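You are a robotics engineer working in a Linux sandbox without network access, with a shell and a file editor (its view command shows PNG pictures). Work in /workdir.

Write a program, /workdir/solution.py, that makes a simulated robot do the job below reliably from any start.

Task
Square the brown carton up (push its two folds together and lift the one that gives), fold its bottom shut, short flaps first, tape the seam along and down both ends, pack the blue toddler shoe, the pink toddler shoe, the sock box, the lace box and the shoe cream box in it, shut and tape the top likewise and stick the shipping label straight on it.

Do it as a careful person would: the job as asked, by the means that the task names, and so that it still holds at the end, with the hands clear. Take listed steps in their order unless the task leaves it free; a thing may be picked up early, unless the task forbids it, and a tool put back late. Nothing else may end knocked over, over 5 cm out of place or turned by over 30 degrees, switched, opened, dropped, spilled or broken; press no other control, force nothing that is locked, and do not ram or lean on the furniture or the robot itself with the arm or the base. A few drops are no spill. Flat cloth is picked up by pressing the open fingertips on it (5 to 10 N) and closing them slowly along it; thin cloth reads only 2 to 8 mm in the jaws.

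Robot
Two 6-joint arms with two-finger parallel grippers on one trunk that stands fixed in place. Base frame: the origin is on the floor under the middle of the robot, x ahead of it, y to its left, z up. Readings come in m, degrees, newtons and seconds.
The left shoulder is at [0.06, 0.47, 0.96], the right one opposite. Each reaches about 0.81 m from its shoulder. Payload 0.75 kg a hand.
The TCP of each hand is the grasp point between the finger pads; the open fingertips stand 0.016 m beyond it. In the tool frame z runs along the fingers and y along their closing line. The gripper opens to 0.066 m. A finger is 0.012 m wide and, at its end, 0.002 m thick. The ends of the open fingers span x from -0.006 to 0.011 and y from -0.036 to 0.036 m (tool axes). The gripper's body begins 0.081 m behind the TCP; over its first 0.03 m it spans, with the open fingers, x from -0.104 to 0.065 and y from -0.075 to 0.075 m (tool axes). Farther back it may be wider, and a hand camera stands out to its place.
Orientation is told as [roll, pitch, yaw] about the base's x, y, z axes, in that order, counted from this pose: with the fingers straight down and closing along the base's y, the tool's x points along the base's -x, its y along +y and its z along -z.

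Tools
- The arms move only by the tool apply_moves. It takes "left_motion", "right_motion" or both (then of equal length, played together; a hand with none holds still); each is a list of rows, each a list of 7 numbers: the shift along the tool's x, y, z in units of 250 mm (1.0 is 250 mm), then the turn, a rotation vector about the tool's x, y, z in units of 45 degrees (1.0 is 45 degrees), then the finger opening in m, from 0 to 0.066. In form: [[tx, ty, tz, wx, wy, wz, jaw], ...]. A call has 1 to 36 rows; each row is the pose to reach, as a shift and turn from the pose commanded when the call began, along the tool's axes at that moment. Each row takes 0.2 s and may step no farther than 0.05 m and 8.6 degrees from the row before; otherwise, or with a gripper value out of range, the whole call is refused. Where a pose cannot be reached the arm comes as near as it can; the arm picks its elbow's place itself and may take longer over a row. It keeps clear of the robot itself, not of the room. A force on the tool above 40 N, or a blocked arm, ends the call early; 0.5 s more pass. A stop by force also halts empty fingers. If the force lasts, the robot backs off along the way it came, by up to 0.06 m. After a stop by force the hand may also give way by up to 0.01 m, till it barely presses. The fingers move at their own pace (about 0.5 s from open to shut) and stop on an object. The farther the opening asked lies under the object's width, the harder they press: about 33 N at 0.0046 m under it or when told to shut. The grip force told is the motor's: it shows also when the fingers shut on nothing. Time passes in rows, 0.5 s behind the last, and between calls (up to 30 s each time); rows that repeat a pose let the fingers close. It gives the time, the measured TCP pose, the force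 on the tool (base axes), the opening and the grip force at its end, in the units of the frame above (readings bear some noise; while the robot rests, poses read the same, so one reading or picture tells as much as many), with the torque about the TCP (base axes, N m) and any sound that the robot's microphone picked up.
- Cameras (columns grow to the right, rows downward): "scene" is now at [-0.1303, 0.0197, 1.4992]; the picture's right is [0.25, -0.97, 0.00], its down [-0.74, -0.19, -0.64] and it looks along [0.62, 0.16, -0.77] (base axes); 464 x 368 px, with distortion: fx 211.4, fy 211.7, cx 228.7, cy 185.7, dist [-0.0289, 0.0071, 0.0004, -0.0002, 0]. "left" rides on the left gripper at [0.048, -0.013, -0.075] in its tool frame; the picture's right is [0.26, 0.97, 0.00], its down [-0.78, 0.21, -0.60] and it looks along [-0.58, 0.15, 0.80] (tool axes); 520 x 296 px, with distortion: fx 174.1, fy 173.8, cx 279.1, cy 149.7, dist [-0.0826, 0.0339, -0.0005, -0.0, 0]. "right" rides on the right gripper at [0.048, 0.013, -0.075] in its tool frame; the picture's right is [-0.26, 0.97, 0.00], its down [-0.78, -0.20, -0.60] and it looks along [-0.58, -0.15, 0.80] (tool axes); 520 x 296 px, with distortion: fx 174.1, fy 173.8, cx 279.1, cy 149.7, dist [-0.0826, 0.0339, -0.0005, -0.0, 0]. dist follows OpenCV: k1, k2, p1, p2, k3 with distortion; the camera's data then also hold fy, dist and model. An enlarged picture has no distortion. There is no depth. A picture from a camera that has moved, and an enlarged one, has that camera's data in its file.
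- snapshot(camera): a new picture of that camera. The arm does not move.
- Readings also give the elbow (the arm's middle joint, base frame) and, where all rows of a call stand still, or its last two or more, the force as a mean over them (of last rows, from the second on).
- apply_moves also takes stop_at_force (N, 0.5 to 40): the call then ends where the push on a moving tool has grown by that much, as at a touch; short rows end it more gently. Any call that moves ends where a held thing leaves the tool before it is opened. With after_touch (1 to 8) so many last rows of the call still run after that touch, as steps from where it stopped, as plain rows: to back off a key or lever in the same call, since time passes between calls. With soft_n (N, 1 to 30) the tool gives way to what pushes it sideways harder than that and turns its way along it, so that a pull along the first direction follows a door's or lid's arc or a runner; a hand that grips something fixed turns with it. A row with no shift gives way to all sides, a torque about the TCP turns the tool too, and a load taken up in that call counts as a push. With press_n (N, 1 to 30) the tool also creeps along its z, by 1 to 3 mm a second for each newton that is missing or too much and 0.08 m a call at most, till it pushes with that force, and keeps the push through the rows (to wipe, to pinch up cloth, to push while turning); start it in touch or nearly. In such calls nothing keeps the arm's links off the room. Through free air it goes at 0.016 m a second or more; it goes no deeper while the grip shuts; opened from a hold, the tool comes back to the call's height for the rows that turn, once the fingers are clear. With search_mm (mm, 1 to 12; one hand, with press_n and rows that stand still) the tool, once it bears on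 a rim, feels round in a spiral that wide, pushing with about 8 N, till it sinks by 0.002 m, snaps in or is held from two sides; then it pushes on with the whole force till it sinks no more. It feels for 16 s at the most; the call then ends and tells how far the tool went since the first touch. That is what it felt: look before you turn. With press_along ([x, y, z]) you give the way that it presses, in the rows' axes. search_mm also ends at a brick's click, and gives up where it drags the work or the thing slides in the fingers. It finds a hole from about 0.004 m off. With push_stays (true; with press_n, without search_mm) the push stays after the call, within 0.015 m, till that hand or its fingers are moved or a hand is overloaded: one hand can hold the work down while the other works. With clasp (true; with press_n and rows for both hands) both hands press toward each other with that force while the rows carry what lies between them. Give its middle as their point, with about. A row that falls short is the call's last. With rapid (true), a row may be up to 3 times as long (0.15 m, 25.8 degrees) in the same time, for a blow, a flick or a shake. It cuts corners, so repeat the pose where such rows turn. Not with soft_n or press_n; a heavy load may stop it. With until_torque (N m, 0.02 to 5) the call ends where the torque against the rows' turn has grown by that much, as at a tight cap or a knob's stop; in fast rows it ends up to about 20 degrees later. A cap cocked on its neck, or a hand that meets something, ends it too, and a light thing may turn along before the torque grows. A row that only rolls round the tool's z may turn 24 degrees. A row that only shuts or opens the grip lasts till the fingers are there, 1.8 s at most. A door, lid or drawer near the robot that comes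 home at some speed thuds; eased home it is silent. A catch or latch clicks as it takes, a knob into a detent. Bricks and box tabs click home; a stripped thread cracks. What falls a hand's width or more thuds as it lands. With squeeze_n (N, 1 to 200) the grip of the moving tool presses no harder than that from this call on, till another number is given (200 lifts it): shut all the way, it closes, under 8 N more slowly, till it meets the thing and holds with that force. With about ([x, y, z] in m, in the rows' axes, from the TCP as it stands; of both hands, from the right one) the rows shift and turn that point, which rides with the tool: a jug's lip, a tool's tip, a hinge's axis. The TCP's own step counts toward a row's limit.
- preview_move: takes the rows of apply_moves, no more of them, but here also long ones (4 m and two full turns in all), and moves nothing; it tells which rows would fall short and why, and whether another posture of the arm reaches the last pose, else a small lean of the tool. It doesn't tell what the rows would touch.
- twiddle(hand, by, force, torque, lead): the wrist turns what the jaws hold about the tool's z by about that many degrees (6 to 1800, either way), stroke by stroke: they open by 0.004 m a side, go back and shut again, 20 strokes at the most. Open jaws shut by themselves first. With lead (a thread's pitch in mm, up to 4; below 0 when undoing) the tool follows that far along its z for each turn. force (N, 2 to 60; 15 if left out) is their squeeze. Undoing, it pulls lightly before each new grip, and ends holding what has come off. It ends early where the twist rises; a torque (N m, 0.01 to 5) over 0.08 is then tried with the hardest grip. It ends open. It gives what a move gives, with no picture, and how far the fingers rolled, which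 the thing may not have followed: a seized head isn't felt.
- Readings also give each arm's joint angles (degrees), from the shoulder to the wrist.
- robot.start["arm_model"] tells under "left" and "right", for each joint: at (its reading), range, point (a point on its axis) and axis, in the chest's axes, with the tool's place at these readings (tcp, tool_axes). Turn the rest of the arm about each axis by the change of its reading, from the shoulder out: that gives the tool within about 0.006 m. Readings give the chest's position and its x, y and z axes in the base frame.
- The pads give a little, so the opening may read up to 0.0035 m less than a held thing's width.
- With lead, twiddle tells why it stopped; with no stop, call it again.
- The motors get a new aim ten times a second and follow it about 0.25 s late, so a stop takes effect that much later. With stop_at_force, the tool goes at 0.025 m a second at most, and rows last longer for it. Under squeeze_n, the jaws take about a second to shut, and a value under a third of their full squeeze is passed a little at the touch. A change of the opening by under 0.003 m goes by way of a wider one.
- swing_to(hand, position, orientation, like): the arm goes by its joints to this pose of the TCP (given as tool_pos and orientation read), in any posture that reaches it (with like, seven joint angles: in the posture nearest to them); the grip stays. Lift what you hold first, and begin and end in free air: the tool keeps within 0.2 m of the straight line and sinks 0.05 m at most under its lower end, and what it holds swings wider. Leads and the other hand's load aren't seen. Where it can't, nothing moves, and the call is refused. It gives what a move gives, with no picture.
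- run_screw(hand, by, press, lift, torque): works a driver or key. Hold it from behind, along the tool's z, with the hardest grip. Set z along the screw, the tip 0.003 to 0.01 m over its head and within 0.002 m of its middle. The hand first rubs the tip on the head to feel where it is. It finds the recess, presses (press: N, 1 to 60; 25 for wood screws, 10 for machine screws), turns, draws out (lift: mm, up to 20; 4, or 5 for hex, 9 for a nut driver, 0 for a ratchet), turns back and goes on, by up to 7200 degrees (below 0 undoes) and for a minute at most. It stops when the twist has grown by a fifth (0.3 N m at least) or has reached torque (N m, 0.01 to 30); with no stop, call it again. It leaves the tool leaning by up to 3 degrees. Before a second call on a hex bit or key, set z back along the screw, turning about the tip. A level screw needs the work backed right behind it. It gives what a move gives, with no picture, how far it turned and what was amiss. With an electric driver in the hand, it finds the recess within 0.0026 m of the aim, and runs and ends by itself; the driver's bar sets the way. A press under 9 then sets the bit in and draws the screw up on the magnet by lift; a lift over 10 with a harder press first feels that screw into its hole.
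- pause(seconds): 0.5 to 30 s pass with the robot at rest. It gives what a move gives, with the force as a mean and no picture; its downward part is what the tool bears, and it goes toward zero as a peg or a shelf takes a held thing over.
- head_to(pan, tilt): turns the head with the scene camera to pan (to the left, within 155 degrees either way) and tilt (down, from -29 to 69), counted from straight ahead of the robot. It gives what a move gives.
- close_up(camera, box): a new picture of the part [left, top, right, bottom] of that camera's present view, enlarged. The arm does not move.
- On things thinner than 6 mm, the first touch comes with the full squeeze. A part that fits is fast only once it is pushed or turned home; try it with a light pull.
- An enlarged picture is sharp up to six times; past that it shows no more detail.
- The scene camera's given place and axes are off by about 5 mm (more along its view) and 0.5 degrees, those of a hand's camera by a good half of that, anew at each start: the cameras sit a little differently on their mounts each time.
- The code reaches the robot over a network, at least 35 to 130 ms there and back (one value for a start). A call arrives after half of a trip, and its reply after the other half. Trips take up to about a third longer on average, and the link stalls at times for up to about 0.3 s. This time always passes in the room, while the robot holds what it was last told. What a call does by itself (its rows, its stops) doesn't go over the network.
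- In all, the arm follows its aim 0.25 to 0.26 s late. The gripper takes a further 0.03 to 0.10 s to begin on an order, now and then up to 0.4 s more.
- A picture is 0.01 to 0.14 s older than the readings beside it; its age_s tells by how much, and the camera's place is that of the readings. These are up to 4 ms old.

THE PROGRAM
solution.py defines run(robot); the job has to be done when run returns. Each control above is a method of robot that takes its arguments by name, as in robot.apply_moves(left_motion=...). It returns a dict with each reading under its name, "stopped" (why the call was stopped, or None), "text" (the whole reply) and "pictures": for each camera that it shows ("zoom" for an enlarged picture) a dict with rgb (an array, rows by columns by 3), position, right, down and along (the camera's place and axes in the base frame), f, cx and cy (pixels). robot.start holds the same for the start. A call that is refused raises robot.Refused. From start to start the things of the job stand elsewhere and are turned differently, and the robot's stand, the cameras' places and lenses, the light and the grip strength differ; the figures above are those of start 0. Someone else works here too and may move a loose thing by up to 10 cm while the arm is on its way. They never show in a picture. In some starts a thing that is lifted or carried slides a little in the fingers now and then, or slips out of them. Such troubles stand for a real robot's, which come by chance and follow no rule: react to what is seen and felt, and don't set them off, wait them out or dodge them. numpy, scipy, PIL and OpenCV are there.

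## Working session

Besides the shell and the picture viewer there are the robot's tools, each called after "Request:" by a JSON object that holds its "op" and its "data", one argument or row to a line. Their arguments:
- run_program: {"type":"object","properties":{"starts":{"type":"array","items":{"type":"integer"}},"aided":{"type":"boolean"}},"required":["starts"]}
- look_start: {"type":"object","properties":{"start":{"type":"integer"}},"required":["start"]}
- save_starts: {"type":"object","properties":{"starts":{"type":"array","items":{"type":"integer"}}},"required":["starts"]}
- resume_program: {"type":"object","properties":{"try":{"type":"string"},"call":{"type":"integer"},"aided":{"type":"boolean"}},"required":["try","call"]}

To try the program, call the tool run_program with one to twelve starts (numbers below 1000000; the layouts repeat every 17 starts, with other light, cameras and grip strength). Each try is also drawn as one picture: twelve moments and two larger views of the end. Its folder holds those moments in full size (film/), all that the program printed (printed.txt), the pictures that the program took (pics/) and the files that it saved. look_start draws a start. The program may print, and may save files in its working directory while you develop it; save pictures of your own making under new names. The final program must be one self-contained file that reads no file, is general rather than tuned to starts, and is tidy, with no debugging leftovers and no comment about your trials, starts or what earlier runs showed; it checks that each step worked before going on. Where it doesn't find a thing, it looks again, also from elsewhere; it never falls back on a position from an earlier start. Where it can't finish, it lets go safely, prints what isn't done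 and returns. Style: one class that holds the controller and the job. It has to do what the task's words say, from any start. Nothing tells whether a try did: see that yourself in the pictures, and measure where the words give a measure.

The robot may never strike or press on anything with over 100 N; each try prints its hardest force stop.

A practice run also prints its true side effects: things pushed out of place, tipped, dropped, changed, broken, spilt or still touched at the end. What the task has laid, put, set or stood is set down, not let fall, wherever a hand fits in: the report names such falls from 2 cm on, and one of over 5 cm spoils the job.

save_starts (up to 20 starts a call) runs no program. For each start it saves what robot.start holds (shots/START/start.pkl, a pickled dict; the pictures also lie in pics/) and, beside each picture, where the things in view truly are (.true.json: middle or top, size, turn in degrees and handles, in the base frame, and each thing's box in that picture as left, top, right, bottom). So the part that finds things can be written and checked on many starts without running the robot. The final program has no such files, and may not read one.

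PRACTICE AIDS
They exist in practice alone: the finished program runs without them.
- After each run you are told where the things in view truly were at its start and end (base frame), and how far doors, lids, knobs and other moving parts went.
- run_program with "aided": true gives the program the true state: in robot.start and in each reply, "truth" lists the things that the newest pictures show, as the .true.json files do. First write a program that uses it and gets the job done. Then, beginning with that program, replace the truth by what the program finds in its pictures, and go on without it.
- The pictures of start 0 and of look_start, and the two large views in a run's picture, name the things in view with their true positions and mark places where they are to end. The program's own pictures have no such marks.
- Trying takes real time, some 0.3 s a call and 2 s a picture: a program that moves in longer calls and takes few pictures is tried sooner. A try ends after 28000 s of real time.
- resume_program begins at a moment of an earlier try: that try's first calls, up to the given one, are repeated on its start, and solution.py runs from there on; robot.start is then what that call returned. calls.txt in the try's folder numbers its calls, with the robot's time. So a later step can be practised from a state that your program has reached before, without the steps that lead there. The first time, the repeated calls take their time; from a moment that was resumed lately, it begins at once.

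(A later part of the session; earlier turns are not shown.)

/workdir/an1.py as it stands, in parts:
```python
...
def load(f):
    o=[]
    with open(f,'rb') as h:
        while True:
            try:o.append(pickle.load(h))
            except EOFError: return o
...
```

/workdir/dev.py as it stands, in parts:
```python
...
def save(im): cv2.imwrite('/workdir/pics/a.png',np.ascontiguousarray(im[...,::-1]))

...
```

Request:
{"op": "run_program", "data": {
  "starts": [318,322,306,307,311,315,319,308,314,313]
}}

```text
start 318: the program ran to its end; ended at 1730 s after 903 calls; force stops 2, the hardest at 46 N; side effects: none; picture: runs/130_start318/film.png
truly, at the start (base frame, m): blue toddler shoe middle [0.465, -0.113, 0.781], turned -20.0 degrees; brown carton inside top [0.474, 0.224, 0.828], turned -96.0 degrees; pink toddler shoe middle [0.575, -0.229, 0.781], turned -9.0 degrees; sock box middle [0.344, -0.234, 0.756], turned -98.0 degrees; lace box middle [0.505, -0.342, 0.752], turned -143.0 degrees; shoe cream box middle [0.369, -0.321, 0.757], turned -152.0 degrees; shipping label middle [0.759, 0.303, 0.815], turned -58.0 degrees; brown carton back bottom flap middle [0.409, 0.06, 0.752], turned to 0.0 degrees (shut 90.0, open 0.0); brown carton back wall middle [0.507, 0.05, 0.752], turned to 178.0 degrees (shut 90.0, open 0.0); brown carton front bottom flap middle [0.425, 0.229, 0.742], turned to 0.0 degrees (shut 90.0, open 0.0); brown carton left bottom flap middle [0.433, 0.268, 0.749], turned to 0.0 degrees (shut 90.0, open 0.0); brown carton back top flap middle [0.606, 0.041, 0.752], turned to 0.0 degrees (shut 90.0, open 0.0); brown carton left wall middle [0.528, 0.259, 0.749], turned to 2.0 degrees (shut 90.0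, open 0.0)
truly, at the end (base frame, m): brown carton middle [0.43, -0.054, 0.797], turned -120.0 degrees; shipping label middle [0.322, 0.014, 0.855], turned 150.0 degrees
truly, parts that move: brown carton back bottom flap turns from 90 (shut) to 0 (open) degrees: 0 at the start, -0.7 to 90.3 on the way, 90 at the end; brown carton back wall turns from 90 (shut) to 0 (open) degrees: 178 at the start, 45 to 178 on the way, 88.8 at the end; brown carton front bottom flap turns from 90 (shut) to 0 (open) degrees: 0 at the start, 0 to 90.3 on the way, 90 at the end; brown carton left bottom flap turns from 90 (shut) to 0 (open) degrees: 0 at the start, -5.9 to 106.7 on the way, 89.7 at the end; brown carton back top flap turns from 90 (shut) to 0 (open) degrees: 0 at the start, -1.7 to 90.3 on the way, 90.2 at the end; brown carton left wall turns from 90 (shut) to 0 (open) degrees: 2 at the start, 2 to 135 on the way, 91.2 at the end; brown carton left top flap turns from 90 (shut) to 0 (open) degrees: 0 at the start, -5.8 to 107.9 on the way, 89.9 at the end; brown carton front top flap turns from 90 (shut) to 0 (open) degrees: 0 at the start, -1.5 to 90.3 on the way, 90.1 at the end
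Could not make room on the bench: stopped in row 13 (right hand): the force on the tool passed its limit at 46 N (the readings are from after the stop); the commanded pose is now the measured one
The carton is packed, taped and labelled.

start 322: the program ran to its end; ended at 1665 s after 851 calls; force stops 0; side effects: none; picture: runs/130_start322/film.png
truly, at the start (base frame, m): blue toddler shoe middle [0.479, -0.134, 0.781], turned 31.0 degrees; brown carton inside top [0.39, 0.285, 0.828], turned -117.0 degrees; pink toddler shoe middle [0.47, -0.314, 0.781], turned 98.0 degrees; sock box middle [0.345, -0.33, 0.756], turned 39.0 degrees; lace box middle [0.291, -0.104, 0.752], turned 92.0 degrees; shoe cream box middle [0.239, -0.252, 0.757], turned -84.0 degrees; shipping label middle [0.709, 0.279, 0.815], turned -81.0 degrees; brown carton front bottom flap middle [0.346, 0.307, 0.742], turned to 0.0 degrees (shut 90.0, open 0.0); brown carton left bottom flap middle [0.367, 0.342, 0.749], turned to 0.0 degrees (shut 90.0, open 0.0); brown carton left wall middle [0.452, 0.299, 0.749], turned to 2.0 degrees (shut 90.0, open 0.0); brown carton right top flap middle [0.425, 0.033, 0.745], turned to -0.0 degrees (shut 90.0, open 0.0); brown carton back wall middle [0.358, 0.111, 0.752], turned to 178.0 degrees (shut 90.0, open 0.0); brown carton back bottom flap middle [0.27, 0.156, 0.752], turned to 0.0 degrees (shut 90.0, open 0.0); brown carton right wall middle [0.34, 0.075, 0.745], turned to 2.0 degrees (shut 90.0, open 0.0); brown carton back top flap middle [0.446, 0.067, 0.752], turned to 0.0 degrees (shut 90.0, open 0.0); brown carton left top flap middle [0.537, 0.257, 0.749], turned to 0.0 degrees (shut 90.0, open 0.0)
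truly, at the end (base frame, m): brown carton middle [0.441, -0.028, 0.797], turned -107.0 degrees; shipping label middle [0.319, 0.011, 0.855], turned 164.0 degrees
truly, parts that move: brown carton front bottom flap turns from 90 (shut) to 0 (open) degrees: 0 at the start, -0.9 to 90.3 on the way, 90 at the end; brown carton left bottom flap turns from 90 (shut) to 0 (open) degrees: 0 at the start, -6.1 to 104.6 on the way, 89.7 at the end; brown carton left wall turns from 90 (shut) to 0 (open) degrees: 2 at the start, 2 to 135 on the way, 90.5 at the end; brown carton right top flap turns from 90 (shut) to 0 (open) degrees: -0 at the start, -5.5 to 104.5 on the way, 89.9 at the end; brown carton back wall turns from 90 (shut) to 0 (open) degrees: 178 at the start, 45 to 178 on the way, 89.5 at the end; brown carton back bottom flap turns from 90 (shut) to 0 (open) degrees: 0 at the start, -1.5 to 90.3 on the way, 90 at the end; brown carton right wall turns from 90 (shut) to 0 (open) degrees: 2 at the start, 2 to 135 on the way, 90.5 at the end; brown carton back top flap turns from 90 (shut) to 0 (open) degrees: 0 at the start, -2.6 to 90.3 on the way, 90.1 at the end
The carton is packed, taped and labelled.

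start 306: the program ran to its end; ended at 2944 s after 1365 calls; force stops 2, the hardest at 46 N; side effects: shoe cream box was let fall 2 cm into its place; picture: runs/130_start306/film.png
truly, at the start (base frame, m): blue toddler shoe middle [0.463, 0.081, 0.781], turned 6.0 degrees; brown carton inside top [0.348, 0.396, 0.828], turned -81.0 degrees; pink toddler shoe middle [0.462, -0.056, 0.781], turned 153.0 degrees; sock box middle [0.281, -0.082, 0.756], turned -96.0 degrees; lace box middle [0.292, 0.024, 0.752], turned -105.0 degrees; shoe cream box middle [0.337, -0.174, 0.757], turned -76.0 degrees; shipping label middle [0.694, 0.45, 0.815], turned -61.0 degrees; brown carton left bottom flap middle [0.297, 0.429, 0.749], turned to 0.0 degrees (shut 90.0, open 0.0); brown carton left wall middle [0.391, 0.444, 0.749], turned to 2.0 degrees (shut 90.0, open 0.0); brown carton front bottom flap middle [0.3, 0.389, 0.742], turned to 0.0 degrees (shut 90.0, open 0.0); brown carton left top flap middle [0.485, 0.458, 0.749], turned to 0.0 degrees (shut 90.0, open 0.0); brown carton front top flap middle [0.495, 0.419, 0.742], turned to 0.0 degrees (shut 90.0, open 0.0); brown carton back bottom flap middle [0.325, 0.221, 0.752], turned to 0.0 degrees (shut 90.0, open 0.0); brown carton back wall middle [0.423, 0.236, 0.752], turned to 178.0 degrees (shut 90.0, open 0.0); brown carton back top flap middle [0.521, 0.251, 0.752], turned to 0.0 degrees (shut 90.0, open 0.0)
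truly, at the end (base frame, m): brown carton middle [0.443, -0.038, 0.797], turned -112.0 degrees; shipping label middle [0.322, 0.012, 0.855], turned 156.0 degrees
truly, parts that move: brown carton left bottom flap turns from 90 (shut) to 0 (open) degrees: 0 at the start, -6.7 to 105.4 on the way, 89.7 at the end; brown carton left wall turns from 90 (shut) to 0 (open) degrees: 2 at the start, 2 to 135 on the way, 89.4 at the end; brown carton front bottom flap turns from 90 (shut) to 0 (open) degrees: 0 at the start, 0 to 90.3 on the way, 90 at the end; brown carton left top flap turns from 90 (shut) to 0 (open) degrees: 0 at the start, -6.3 to 103.5 on the way, 89.9 at the end; brown carton front top flap turns from 90 (shut) to 0 (open) degrees: 0 at the start, -1.4 to 90.3 on the way, 90.1 at the end; brown carton back bottom flap turns from 90 (shut) to 0 (open) degrees: 0 at the start, 0 to 90.3 on the way, 90 at the end; brown carton back wall turns from 90 (shut) to 0 (open) degrees: 178 at the start, 45 to 178 on the way, 90.6 at the end; brown carton back top flap turns from 90 (shut) to 0 (open) degrees: 0 at the start, -1.7 to 90.3 on the way, 90.1 at the end
Could not square the carton up: the carton has been moved
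Could not shut and tape its bottom: stopped in row 18 (left hand): the held thing left the tool; the commanded pose is now the measured one
Could not shut and tape its bottom: the left hand falls short in row 7 (row 7: the arm would meet the robot's body; short by 0.018 m and 0.0 degrees)
Could not shut and tape its bottom: stopped in row 6 (left hand): the force on the tool passed its limit at 46 N (the readings are from after the stop); the commanded pose is now the measured one
Could not shut and tape its bottom: stopped in row 7 (left hand): the force on the tool passed its limit at 41 N (the readings are from after the stop); the commanded pose is now the measured one
The carton is packed, taped and labelled.

start 307: the program ran to its end; ended at 1906 s after 948 calls; force stops 0; side effects: none; picture: runs/130_start307/film.png
truly, at the start (base frame, m): blue toddler shoe middle [0.373, -0.159, 0.781], turned -20.0 degrees; brown carton inside top [0.351, 0.189, 0.828], turned -88.0 degrees; pink toddler shoe middle [0.283, -0.278, 0.781], turned 12.0 degrees; sock box middle [0.482, -0.303, 0.756], turned -18.0 degrees; lace box middle [0.216, -0.105, 0.752], turned 5.0 degrees; shoe cream box middle [0.248, -0.392, 0.757], turned 7.0 degrees; shipping label middle [0.605, 0.22, 0.815], turned -90.0 degrees; brown carton front bottom flap middle [0.301, 0.187, 0.742], turned to 0.0 degrees (shut 90.0, open 0.0); brown carton back bottom flap middle [0.307, 0.017, 0.752], turned to 0.0 degrees (shut 90.0, open 0.0); brown carton left bottom flap middle [0.304, 0.227, 0.749], turned to 0.0 degrees (shut 90.0, open 0.0); brown carton back wall middle [0.406, 0.021, 0.752], turned to 178.0 degrees (shut 90.0, open 0.0); brown carton left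 wall middle [0.399, 0.231, 0.749], turned to 2.0 degrees (shut 90.0, open 0.0); brown carton front top flap middle [0.499, 0.194, 0.742], turned to 0.0 degrees (shut 90.0, open 0.0); brown carton left top flap middle [0.494, 0.234, 0.749], turned to 0.0 degrees (shut 90.0, open 0.0); brown carton back top flap middle [0.505, 0.024, 0.752], turned to 0.0 degrees (shut 90.0, open 0.0); label feeder middle [0.631, 0.22, 0.777], turned -90.0 degrees
truly, at the end (base frame, m): brown carton middle [0.442, -0.047, 0.797], turned -113.0 degrees; shipping label middle [0.324, 0.007, 0.855], turned 158.0 degrees
truly, parts that move: brown carton front bottom flap turns from 90 (shut) to 0 (open) degrees: 0 at the start, 0 to 90.3 on the way, 90 at the end; brown carton back bottom flap turns from 90 (shut) to 0 (open) degrees: 0 at the start, 0 to 90.3 on the way, 90 at the end; brown carton left bottom flap turns from 90 (shut) to 0 (open) degrees: 0 at the start, -6.1 to 103.4 on the way, 89.7 at the end; brown carton back wall turns from 90 (shut) to 0 (open) degrees: 178 at the start, 45 to 178 on the way, 90.5 at the end; brown carton left wall turns from 90 (shut) to 0 (open) degrees: 2 at the start, 2 to 135 on the way, 89.5 at the end; brown carton front top flap turns from 90 (shut) to 0 (open) degrees: 0 at the start, -1.4 to 90.3 on the way, 90 at the end; brown carton left top flap turns from 90 (shut) to 0 (open) degrees: 0 at the start, -6.3 to 103.9 on the way, 89.8 at the end; brown carton back top flap turns from 90 (shut) to 0 (open) degrees: 0 at the start, -2.1 to 90.3 on the way, 89.7 at the end
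Could not shut and tape its top: the tape has left the seam
The carton is packed, taped and labelled.

start 311: the program ran to its end; ended at 1700 s after 855 calls; force stops 0; side effects: none; picture: runs/130_start311/film.png
truly, at the start (base frame, m): blue toddler shoe middle [0.448, -0.239, 0.781], turned -15.0 degrees; brown carton inside top [0.302, 0.15, 0.828], turned -100.0 degrees; pink toddler shoe middle [0.497, -0.408, 0.781], turned -12.0 degrees; sock box middle [0.275, -0.193, 0.756], turned -127.0 degrees; lace box middle [0.562, -0.118, 0.752], turned 93.0 degrees; shoe cream box middle [0.253, -0.393, 0.757], turned -78.0 degrees; shipping label middle [0.608, 0.235, 0.815], turned -89.0 degrees; brown carton back wall middle [0.322, -0.026, 0.752], turned to 178.0 degrees (shut 90.0, open 0.0); brown carton back top flap middle [0.419, -0.043, 0.752], turned to 0.0 degrees (shut 90.0, open 0.0); brown carton back bottom flap middle [0.224, -0.009, 0.752], turned to 0.0 degrees (shut 90.0, open 0.0); brown carton left bottom flap middle [0.264, 0.197, 0.749], turned to 0.0 degrees (shut 90.0, open 0.0); brown carton front bottom flap middle [0.253, 0.158, 0.742], turned to 0.0 degrees (shut 90.0, open 0.0); brown carton left wall middle [0.357, 0.181, 0.749], turned to 2.0 degrees (shut 90.0, open 0.0); brown carton left top flap middle [0.451, 0.165, 0.749], turned to 0.0 degrees (shut 90.0, open 0.0); brown carton front top flap middle [0.448, 0.125, 0.742], turned to 0.0 degrees (shut 90.0, open 0.0)
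truly, at the end (base frame, m): brown carton middle [0.443, -0.039, 0.797], turned -111.0 degrees; shipping label middle [0.315, 0.01, 0.855], turned 156.0 degrees
truly, parts that move: brown carton back wall turns from 90 (shut) to 0 (open) degrees: 178 at the start, 45 to 178 on the way, 90.2 at the end; brown carton back top flap turns from 90 (shut) to 0 (open) degrees: 0 at the start, -2 to 90.3 on the way, 90.1 at the end; brown carton back bottom flap turns from 90 (shut) to 0 (open) degrees: 0 at the start, -0.1 to 90.3 on the way, 90 at the end; brown carton left bottom flap turns from 90 (shut) to 0 (open) degrees: 0 at the start, -6.5 to 105.3 on the way, 89.7 at the end; brown carton front bottom flap turns from 90 (shut) to 0 (open) degrees: 0 at the start, -0.5 to 90.3 on the way, 90 at the end; brown carton left wall turns from 90 (shut) to 0 (open) degrees: 2 at the start, 2 to 135 on the way, 89.8 at the end; brown carton left top flap turns from 90 (shut) to 0 (open) degrees: 0 at the start, -6.2 to 105 on the way, 89.8 at the end; brown carton front top flap turns from 90 (shut) to 0 (open) degrees: 0 at the start, -1.5 to 90.3 on the way, 90.1 at the end
Could not make room on the bench: the lace box is not in the fingers
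The carton is packed, taped and labelled.

start 315: the program ran to its end; ended at 2013 s after 959 calls; force stops 0; side effects: none; picture: runs/130_start315/film.png
truly, at the start (base frame, m): blue toddler shoe middle [0.382, -0.22, 0.781], turned 162.0 degrees; brown carton inside top [0.298, 0.174, 0.828], turned -90.0 degrees; pink toddler shoe middle [0.535, -0.396, 0.781], turned 141.0 degrees; sock box middle [0.386, -0.485, 0.756], turned 104.0 degrees; lace box middle [0.382, -0.374, 0.752], turned 151.0 degrees; shoe cream box middle [0.272, -0.373, 0.757], turned 166.0 degrees; shipping label middle [0.654, 0.247, 0.815], turned -70.0 degrees; brown carton back bottom flap middle [0.249, 0.004, 0.752], turned to 0.0 degrees (shut 90.0, open 0.0); brown carton front bottom flap middle [0.248, 0.173, 0.742], turned to 0.0 degrees (shut 90.0, open 0.0); brown carton left bottom flap middle [0.252, 0.214, 0.749], turned to 0.0 degrees (shut 90.0, open 0.0); brown carton back wall middle [0.348, 0.004, 0.752], turned to 178.0 degrees (shut 90.0, open 0.0); brown carton left wall middle [0.347, 0.214, 0.749], turned to 2.0 degrees (shut 90.0, open 0.0); brown carton right bottom flap middle [0.253, -0.037, 0.745], turned to -0.0 degrees (shut 90.0, open 0.0); brown carton right wall middle [0.348, -0.036, 0.745], turned to 2.0 degrees (shut 90.0, open 0.0); brown carton back top flap middle [0.447, 0.004, 0.752], turned to 0.0 degrees (shut 90.0, open 0.0); brown carton front top flap middle [0.446, 0.174, 0.742], turned to 0.0 degrees (shut 90.0, open 0.0)
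truly, at the end (base frame, m): brown carton middle [0.444, -0.037, 0.797], turned -110.0 degrees; shipping label middle [0.319, 0.01, 0.855], turned 159.0 degrees
truly, parts that move: brown carton back bottom flap turns from 90 (shut) to 0 (open) degrees: 0 at the start, 0 to 90.3 on the way, 90 at the end; brown carton front bottom flap turns from 90 (shut) to 0 (open) degrees: 0 at the start, 0 to 90.3 on the way, 90 at the end; brown carton left bottom flap turns from 90 (shut) to 0 (open) degrees: 0 at the start, -5.9 to 103.4 on the way, 89.7 at the end; brown carton back wall turns from 90 (shut) to 0 (open) degrees: 178 at the start, 45 to 178 on the way, 90.4 at the end; brown carton left wall turns from 90 (shut) to 0 (open) degrees: 2 at the start, 2 to 135 on the way, 89.6 at the end; brown carton right bottom flap turns from 90 (shut) to 0 (open) degrees: -0 at the start, -6.6 to 109.3 on the way, 89.7 at the end; brown carton right wall turns from 90 (shut) to 0 (open) degrees: 2 at the start, 2 to 135 on the way, 89.6 at the end; brown carton back top flap turns from 90 (shut) to 0 (open) degrees: 0 at the start, -2.6 to 90.3 on the way, 90.1 at the end
Could not shut and tape its bottom: the tape has left the seam
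Could not shut and tape its bottom: the tape has left the seam
Could not pack the shoe cream box: the shoe cream box is not in the fingers
The carton is packed, taped and labelled.

start 319: the program ran to its end; ended at 1683 s after 867 calls; force stops 0; side effects: none; picture: runs/130_start319/film.png
truly, at the start (base frame, m): blue toddler shoe middle [0.546, -0.283, 0.781], turned 171.0 degrees; brown carton inside top [0.341, 0.099, 0.828], turned -67.0 degrees; pink toddler shoe middle [0.533, -0.439, 0.781], turned 127.0 degrees; sock box middle [0.329, -0.329, 0.756], turned -112.0 degrees; lace box middle [0.424, -0.226, 0.752], turned 4.0 degrees; shoe cream box middle [0.389, -0.48, 0.757], turned 120.0 degrees; shipping label middle [0.722, 0.225, 0.815], turned -125.0 degrees; brown carton left bottom flap middle [0.284, 0.119, 0.749], turned to 0.0 degrees (shut 90.0, open 0.0); brown carton back bottom flap middle [0.362, -0.077, 0.752], turned to 0.0 degrees (shut 90.0, open 0.0); brown carton front bottom flap middle [0.296, 0.08, 0.742], turned to 0.0 degrees (shut 90.0, open 0.0); brown carton left wall middle [0.372, 0.155, 0.749], turned to 2.0 degrees (shut 90.0, open 0.0); brown carton back wall middle [0.453, -0.038, 0.752], turned to 178.0 degrees (shut 90.0, open 0.0); brown carton left top flap middle [0.459, 0.192, 0.749], turned to 0.0 degrees (shut 90.0, open 0.0); brown carton front top flap middle [0.478, 0.157, 0.742], turned to 0.0 degrees (shut 90.0, open 0.0); brown carton back top flap middle [0.544, 0.0, 0.752], turned to 0.0 degrees (shut 90.0, open 0.0)
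truly, at the end (base frame, m): brown carton middle [0.438, -0.036, 0.797], turned -110.0 degrees; shipping label middle [0.311, 0.016, 0.855], turned 158.0 degrees
truly, parts that move: brown carton left bottom flap turns from 90 (shut) to 0 (open) degrees: 0 at the start, -7.3 to 103.3 on the way, 89.7 at the end; brown carton back bottom flap turns from 90 (shut) to 0 (open) degrees: 0 at the start, 0 to 90.3 on the way, 90 at the end; brown carton front bottom flap turns from 90 (shut) to 0 (open) degrees: 0 at the start, 0 to 90.3 on the way, 90 at the end; brown carton left wall turns from 90 (shut) to 0 (open) degrees: 2 at the start, 2 to 135 on the way, 89.8 at the end; brown carton back wall turns from 90 (shut) to 0 (open) degrees: 178 at the start, 45 to 178 on the way, 90.2 at the end; brown carton left top flap turns from 90 (shut) to 0 (open) degrees: 0 at the start, -6.5 to 103.6 on the way, 89.9 at the end; brown carton front top flap turns from 90 (shut) to 0 (open) degrees: 0 at the start, -1.4 to 90.3 on the way, 90.1 at the end; brown carton back top flap turns from 90 (shut) to 0 (open) degrees: 0 at the start, -2.3 to 90.3 on the way, 90.1 at the end
The carton is packed, taped and labelled.

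start 308: the program ran to its end; ended at 1566 s after 789 calls; force stops 0; side effects: none; picture: runs/130_start308/film.png
truly, at the start (base frame, m): blue toddler shoe middle [0.481, -0.158, 0.781], turned -179.0 degrees; brown carton inside top [0.306, 0.22, 0.828], turned -85.0 degrees; pink toddler shoe middle [0.502, -0.336, 0.781], turned 164.0 degrees; sock box middle [0.312, -0.192, 0.756], turned -102.0 degrees; lace box middle [0.479, -0.24, 0.752], turned -101.0 degrees; shoe cream box middle [0.354, -0.295, 0.757], turned -130.0 degrees; shipping label middle [0.671, 0.3, 0.815], turned -53.0 degrees; brown carton left wall middle [0.352, 0.265, 0.749], turned to 2.0 degrees (shut 90.0, open 0.0); brown carton front top flap middle [0.454, 0.233, 0.742], turned to 0.0 degrees (shut 90.0, open 0.0); brown carton left top flap middle [0.447, 0.273, 0.749], turned to 0.0 degrees (shut 90.0, open 0.0); brown carton front bottom flap middle [0.257, 0.216, 0.742], turned to 0.0 degrees (shut 90.0, open 0.0); brown carton left bottom flap middle [0.257, 0.256, 0.749], turned to 0.0 degrees (shut 90.0, open 0.0); brown carton back wall middle [0.371, 0.055, 0.752], turned to 178.0 degrees (shut 90.0, open 0.0); brown carton back top flap middle [0.469, 0.064, 0.752], turned to 0.0 degrees (shut 90.0, open 0.0); brown carton back bottom flap middle [0.272, 0.047, 0.752], turned to 0.0 degrees (shut 90.0, open 0.0); label feeder middle [0.692, 0.315, 0.777], turned -53.0 degrees
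truly, at the end (base frame, m): brown carton middle [0.443, -0.029, 0.797], turned -109.0 degrees; shipping label middle [0.32, 0.012, 0.855], turned 160.0 degrees
truly, parts that move: brown carton left wall turns from 90 (shut) to 0 (open) degrees: 2 at the start, 2 to 135 on the way, 89.6 at the end; brown carton front top flap turns from 90 (shut) to 0 (open) degrees: 0 at the start, -1.5 to 90.3 on the way, 90.1 at the end; brown carton left top flap turns from 90 (shut) to 0 (open) degrees: 0 at the start, -6.5 to 103.1 on the way, 89.8 at the end; brown carton front bottom flap turns from 90 (shut) to 0 (open) degrees: 0 at the start, 0 to 90.3 on the way, 90 at the end; brown carton left bottom flap turns from 90 (shut) to 0 (open) degrees: 0 at the start, -6.4 to 106.4 on the way, 89.7 at the end; brown carton back wall turns from 90 (shut) to 0 (open) degrees: 178 at the start, 45 to 178 on the way, 90.4 at the end; brown carton back top flap turns from 90 (shut) to 0 (open) degrees: 0 at the start, -2.6 to 90.3 on the way, 90.1 at the end; brown carton back bottom flap turns from 90 (shut) to 0 (open) degrees: 0 at the start, -0.1 to 90.3 on the way, 90 at the end
The carton is packed, taped and labelled.

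start 314: the program ran to its end; ended at 1804 s after 910 calls; force stops 0; side effects: pink toddler shoe was let fall 2 cm into its place; picture: runs/130_start314/film.png
truly, at the start (base frame, m): blue toddler shoe middle [0.275, -0.291, 0.781], turned 180.0 degrees; brown carton inside top [0.421, 0.277, 0.828], turned -100.0 degrees; pink toddler shoe middle [0.538, -0.223, 0.781], turned -116.0 degrees; sock box middle [0.354, -0.202, 0.756], turned 101.0 degrees; lace box middle [0.338, -0.096, 0.752], turned -157.0 degrees; shoe cream box middle [0.44, -0.072, 0.757], turned 133.0 degrees; shipping label middle [0.697, 0.328, 0.815], turned -101.0 degrees; brown carton left wall middle [0.476, 0.308, 0.749], turned to 2.0 degrees (shut 90.0, open 0.0); brown carton left bottom flap middle [0.383, 0.324, 0.749], turned to 0.0 degrees (shut 90.0, open 0.0); brown carton left top flap middle [0.57, 0.292, 0.749], turned to 0.0 degrees (shut 90.0, open 0.0); brown carton front bottom flap middle [0.372, 0.285, 0.742], turned to 0.0 degrees (shut 90.0, open 0.0); red tape gun middle [0.369, 0.553, 0.769], turned 18.0 degrees; brown carton front top flap middle [0.567, 0.252, 0.742], turned to 0.0 degrees (shut 90.0, open 0.0); label feeder middle [0.723, 0.323, 0.777], turned -101.0 degrees; brown carton back bottom flap middle [0.344, 0.117, 0.752], turned to 0.0 degrees (shut 90.0, open 0.0); brown carton back wall middle [0.441, 0.101, 0.752], turned to 178.0 degrees (shut 90.0, open 0.0)
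truly, at the end (base frame, m): brown carton middle [0.433, -0.035, 0.797], turned -110.0 degrees; shipping label middle [0.314, 0.013, 0.855], turned 161.0 degrees
truly, parts that move: brown carton left wall turns from 90 (shut) to 0 (open) degrees: 2 at the start, 2 to 135 on the way, 91.4 at the end; brown carton left bottom flap turns from 90 (shut) to 0 (open) degrees: 0 at the start, -6.4 to 111 on the way, 89.7 at the end; brown carton left top flap turns from 90 (shut) to 0 (open) degrees: 0 at the start, -6.3 to 109.4 on the way, 89.9 at the end; brown carton front bottom flap turns from 90 (shut) to 0 (open) degrees: 0 at the start, 0 to 90.3 on the way, 90 at the end; brown carton front top flap turns from 90 (shut) to 0 (open) degrees: 0 at the start, -1.5 to 90.3 on the way, 90.1 at the end; brown carton back bottom flap turns from 90 (shut) to 0 (open) degrees: 0 at the start, -0.4 to 90.3 on the way, 90 at the end; brown carton back wall turns from 90 (shut) to 0 (open) degrees: 178 at the start, 45 to 178 on the way, 88.6 at the end; brown carton back top flap turns from 90 (shut) to 0 (open) degrees: 0 at the start, -1.5 to 90.3 on the way, 90.2 at the end
Could not shut and tape its bottom: the tape has left the seam
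The carton is packed, taped and labelled.

start 313: the program ran to its end; ended at 1758 s after 950 calls; force stops 0; side effects: blue toddler shoe was let fall 3 cm into its place; picture: runs/130_start313/film.png
truly, at the start (base frame, m): blue toddler shoe middle [0.529, -0.207, 0.781], turned 62.0 degrees; brown carton inside top [0.308, 0.236, 0.828], turned -79.0 degrees; pink toddler shoe middle [0.385, -0.258, 0.781], turned 82.0 degrees; sock box middle [0.285, -0.205, 0.756], turned -87.0 degrees; lace box middle [0.354, -0.109, 0.752], turned -67.0 degrees; shoe cream box middle [0.264, -0.335, 0.757], turned -14.0 degrees; shipping label middle [0.653, 0.347, 0.815], turned -121.0 degrees; brown carton back bottom flap middle [0.293, 0.06, 0.752], turned to 0.0 degrees (shut 90.0, open 0.0); brown carton back wall middle [0.39, 0.08, 0.752], turned to 178.0 degrees (shut 90.0, open 0.0); brown carton left wall middle [0.348, 0.286, 0.749], turned to 2.0 degrees (shut 90.0, open 0.0); brown carton left top flap middle [0.441, 0.304, 0.749], turned to 0.0 degrees (shut 90.0, open 0.0); brown carton front top flap middle [0.453, 0.266, 0.742], turned to 0.0 degrees (shut 90.0, open 0.0); brown carton left bottom flap middle [0.255, 0.267, 0.749], turned to 0.0 degrees (shut 90.0, open 0.0); brown carton front bottom flap middle [0.259, 0.227, 0.742], turned to 0.0 degrees (shut 90.0, open 0.0); brown carton back top flap middle [0.487, 0.099, 0.752], turned to 0.0 degrees (shut 90.0, open 0.0); carton leaflet middle [0.713, -0.015, 0.873], turned -88.0 degrees
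truly, at the end (base frame, m): brown carton middle [0.434, -0.053, 0.797], turned -121.0 degrees; shipping label middle [0.325, 0.017, 0.855], turned 149.0 degrees
truly, parts that move: brown carton back bottom flap turns from 90 (shut) to 0 (open) degrees: 0 at the start, -0.5 to 90.3 on the way, 90 at the end; brown carton back wall turns from 90 (shut) to 0 (open) degrees: 178 at the start, 45 to 178 on the way, 89.4 at the end; brown carton left wall turns from 90 (shut) to 0 (open) degrees: 2 at the start, 2 to 135 on the way, 90.6 at the end; brown carton left top flap turns from 90 (shut) to 0 (open) degrees: 0 at the start, -6.1 to 108.4 on the way, 89.8 at the end; brown carton front top flap turns from 90 (shut) to 0 (open) degrees: 0 at the start, -1.5 to 90.3 on the way, 90.1 at the end; brown carton left bottom flap turns from 90 (shut) to 0 (open) degrees: 0 at the start, -5.7 to 108.6 on the way, 89.7 at the end; brown carton front bottom flap turns from 90 (shut) to 0 (open) degrees: 0 at the start, 0 to 90.3 on the way, 90 at the end; brown carton back top flap turns from 90 (shut) to 0 (open) degrees: 0 at the start, -0.8 to 90.3 on the way, 89.7 at the end
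Could not square the carton up: the folds do not give
The carton is packed, taped and labelled.
```

```bash
cd /workdir && cmp final.py solution.py && timeout 40 python - <<'E'
import glob,json,os,numpy as np
from PIL import Image,ImageDraw
rows=[]
for d in sorted(glob.glob('runs/130_*')):
    z=sorted(glob.glob(d+'/pics/*_zoom.png'),key=lambda f:int(os.path.basename(f).split('_')[0]))
    pos=[np.array(json.load(open(f[:-4]+'.json')).get('position',[0,0,2])) for f in z]
    hand=[i for i,p in enumerate(pos) if p[2]<1.35]
    pairs=[i for i in hand if i+1 in hand and np.linalg.norm(pos[i]-pos[i+1])>0.3]
    k=pairs[-1] if pairs else len(z)-3
    picks=[i for i in hand if i<k and pos[i][1]<0.1 and i-1 not in pairs]
    j=min(picks[-1]+3,len(z)-1) if picks else 0
    ims=[Image.open(f).convert('RGB').resize((190,152)) for f in (z[j],z[k],z[k+1],z[-1])]
    ImageDraw.Draw(ims[0]).text((3,3),d[-3:],fill=(255,0,0))
    rows.append(np.hstack(ims))
Image.fromarray(np.vstack([np.hstack(rows[i:i+2]) for i in range(0,10,2)])).save('pics/final_sheet.png')
E
```

```text
(no output)
```

View /workdir/pics/final_sheet.png

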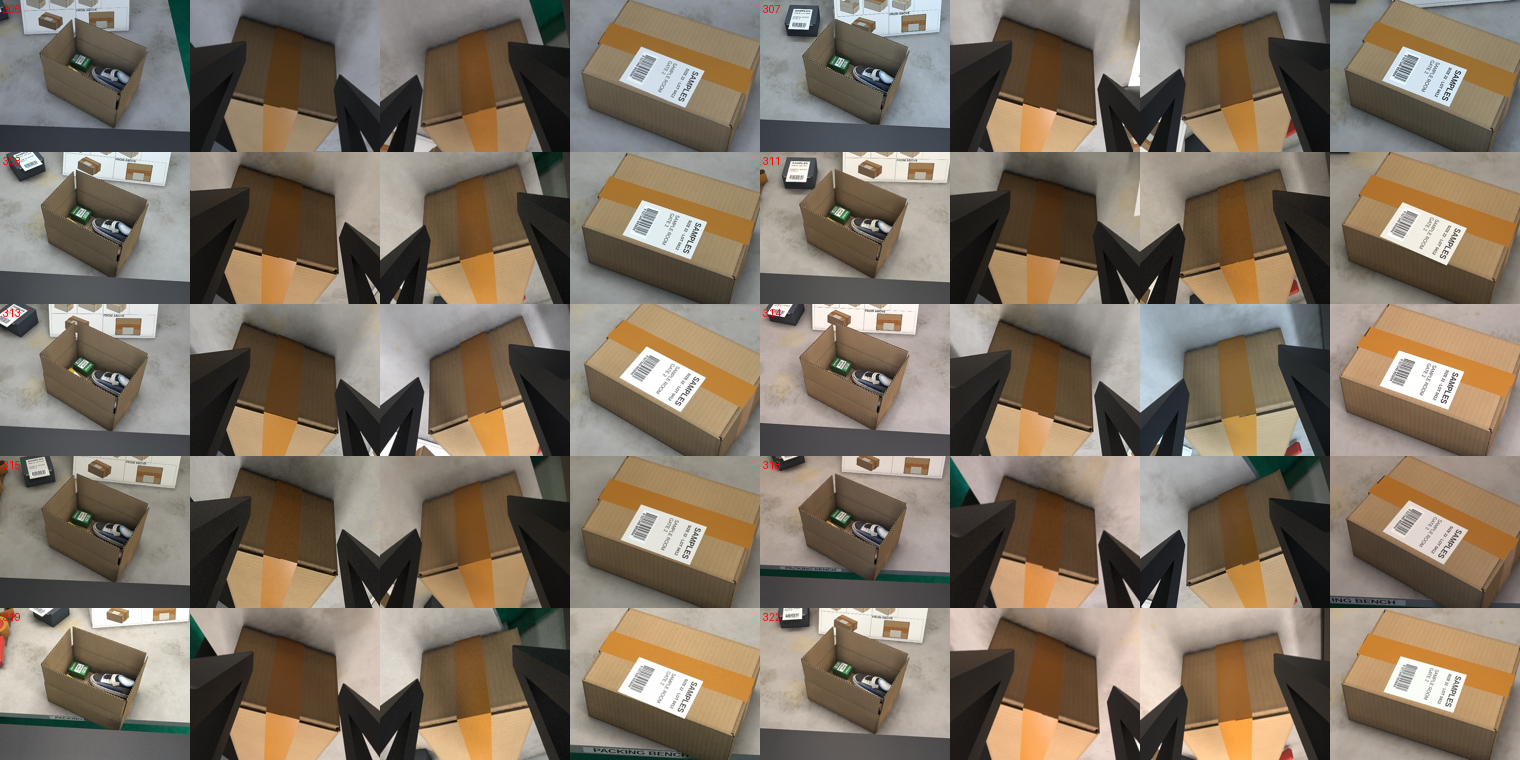

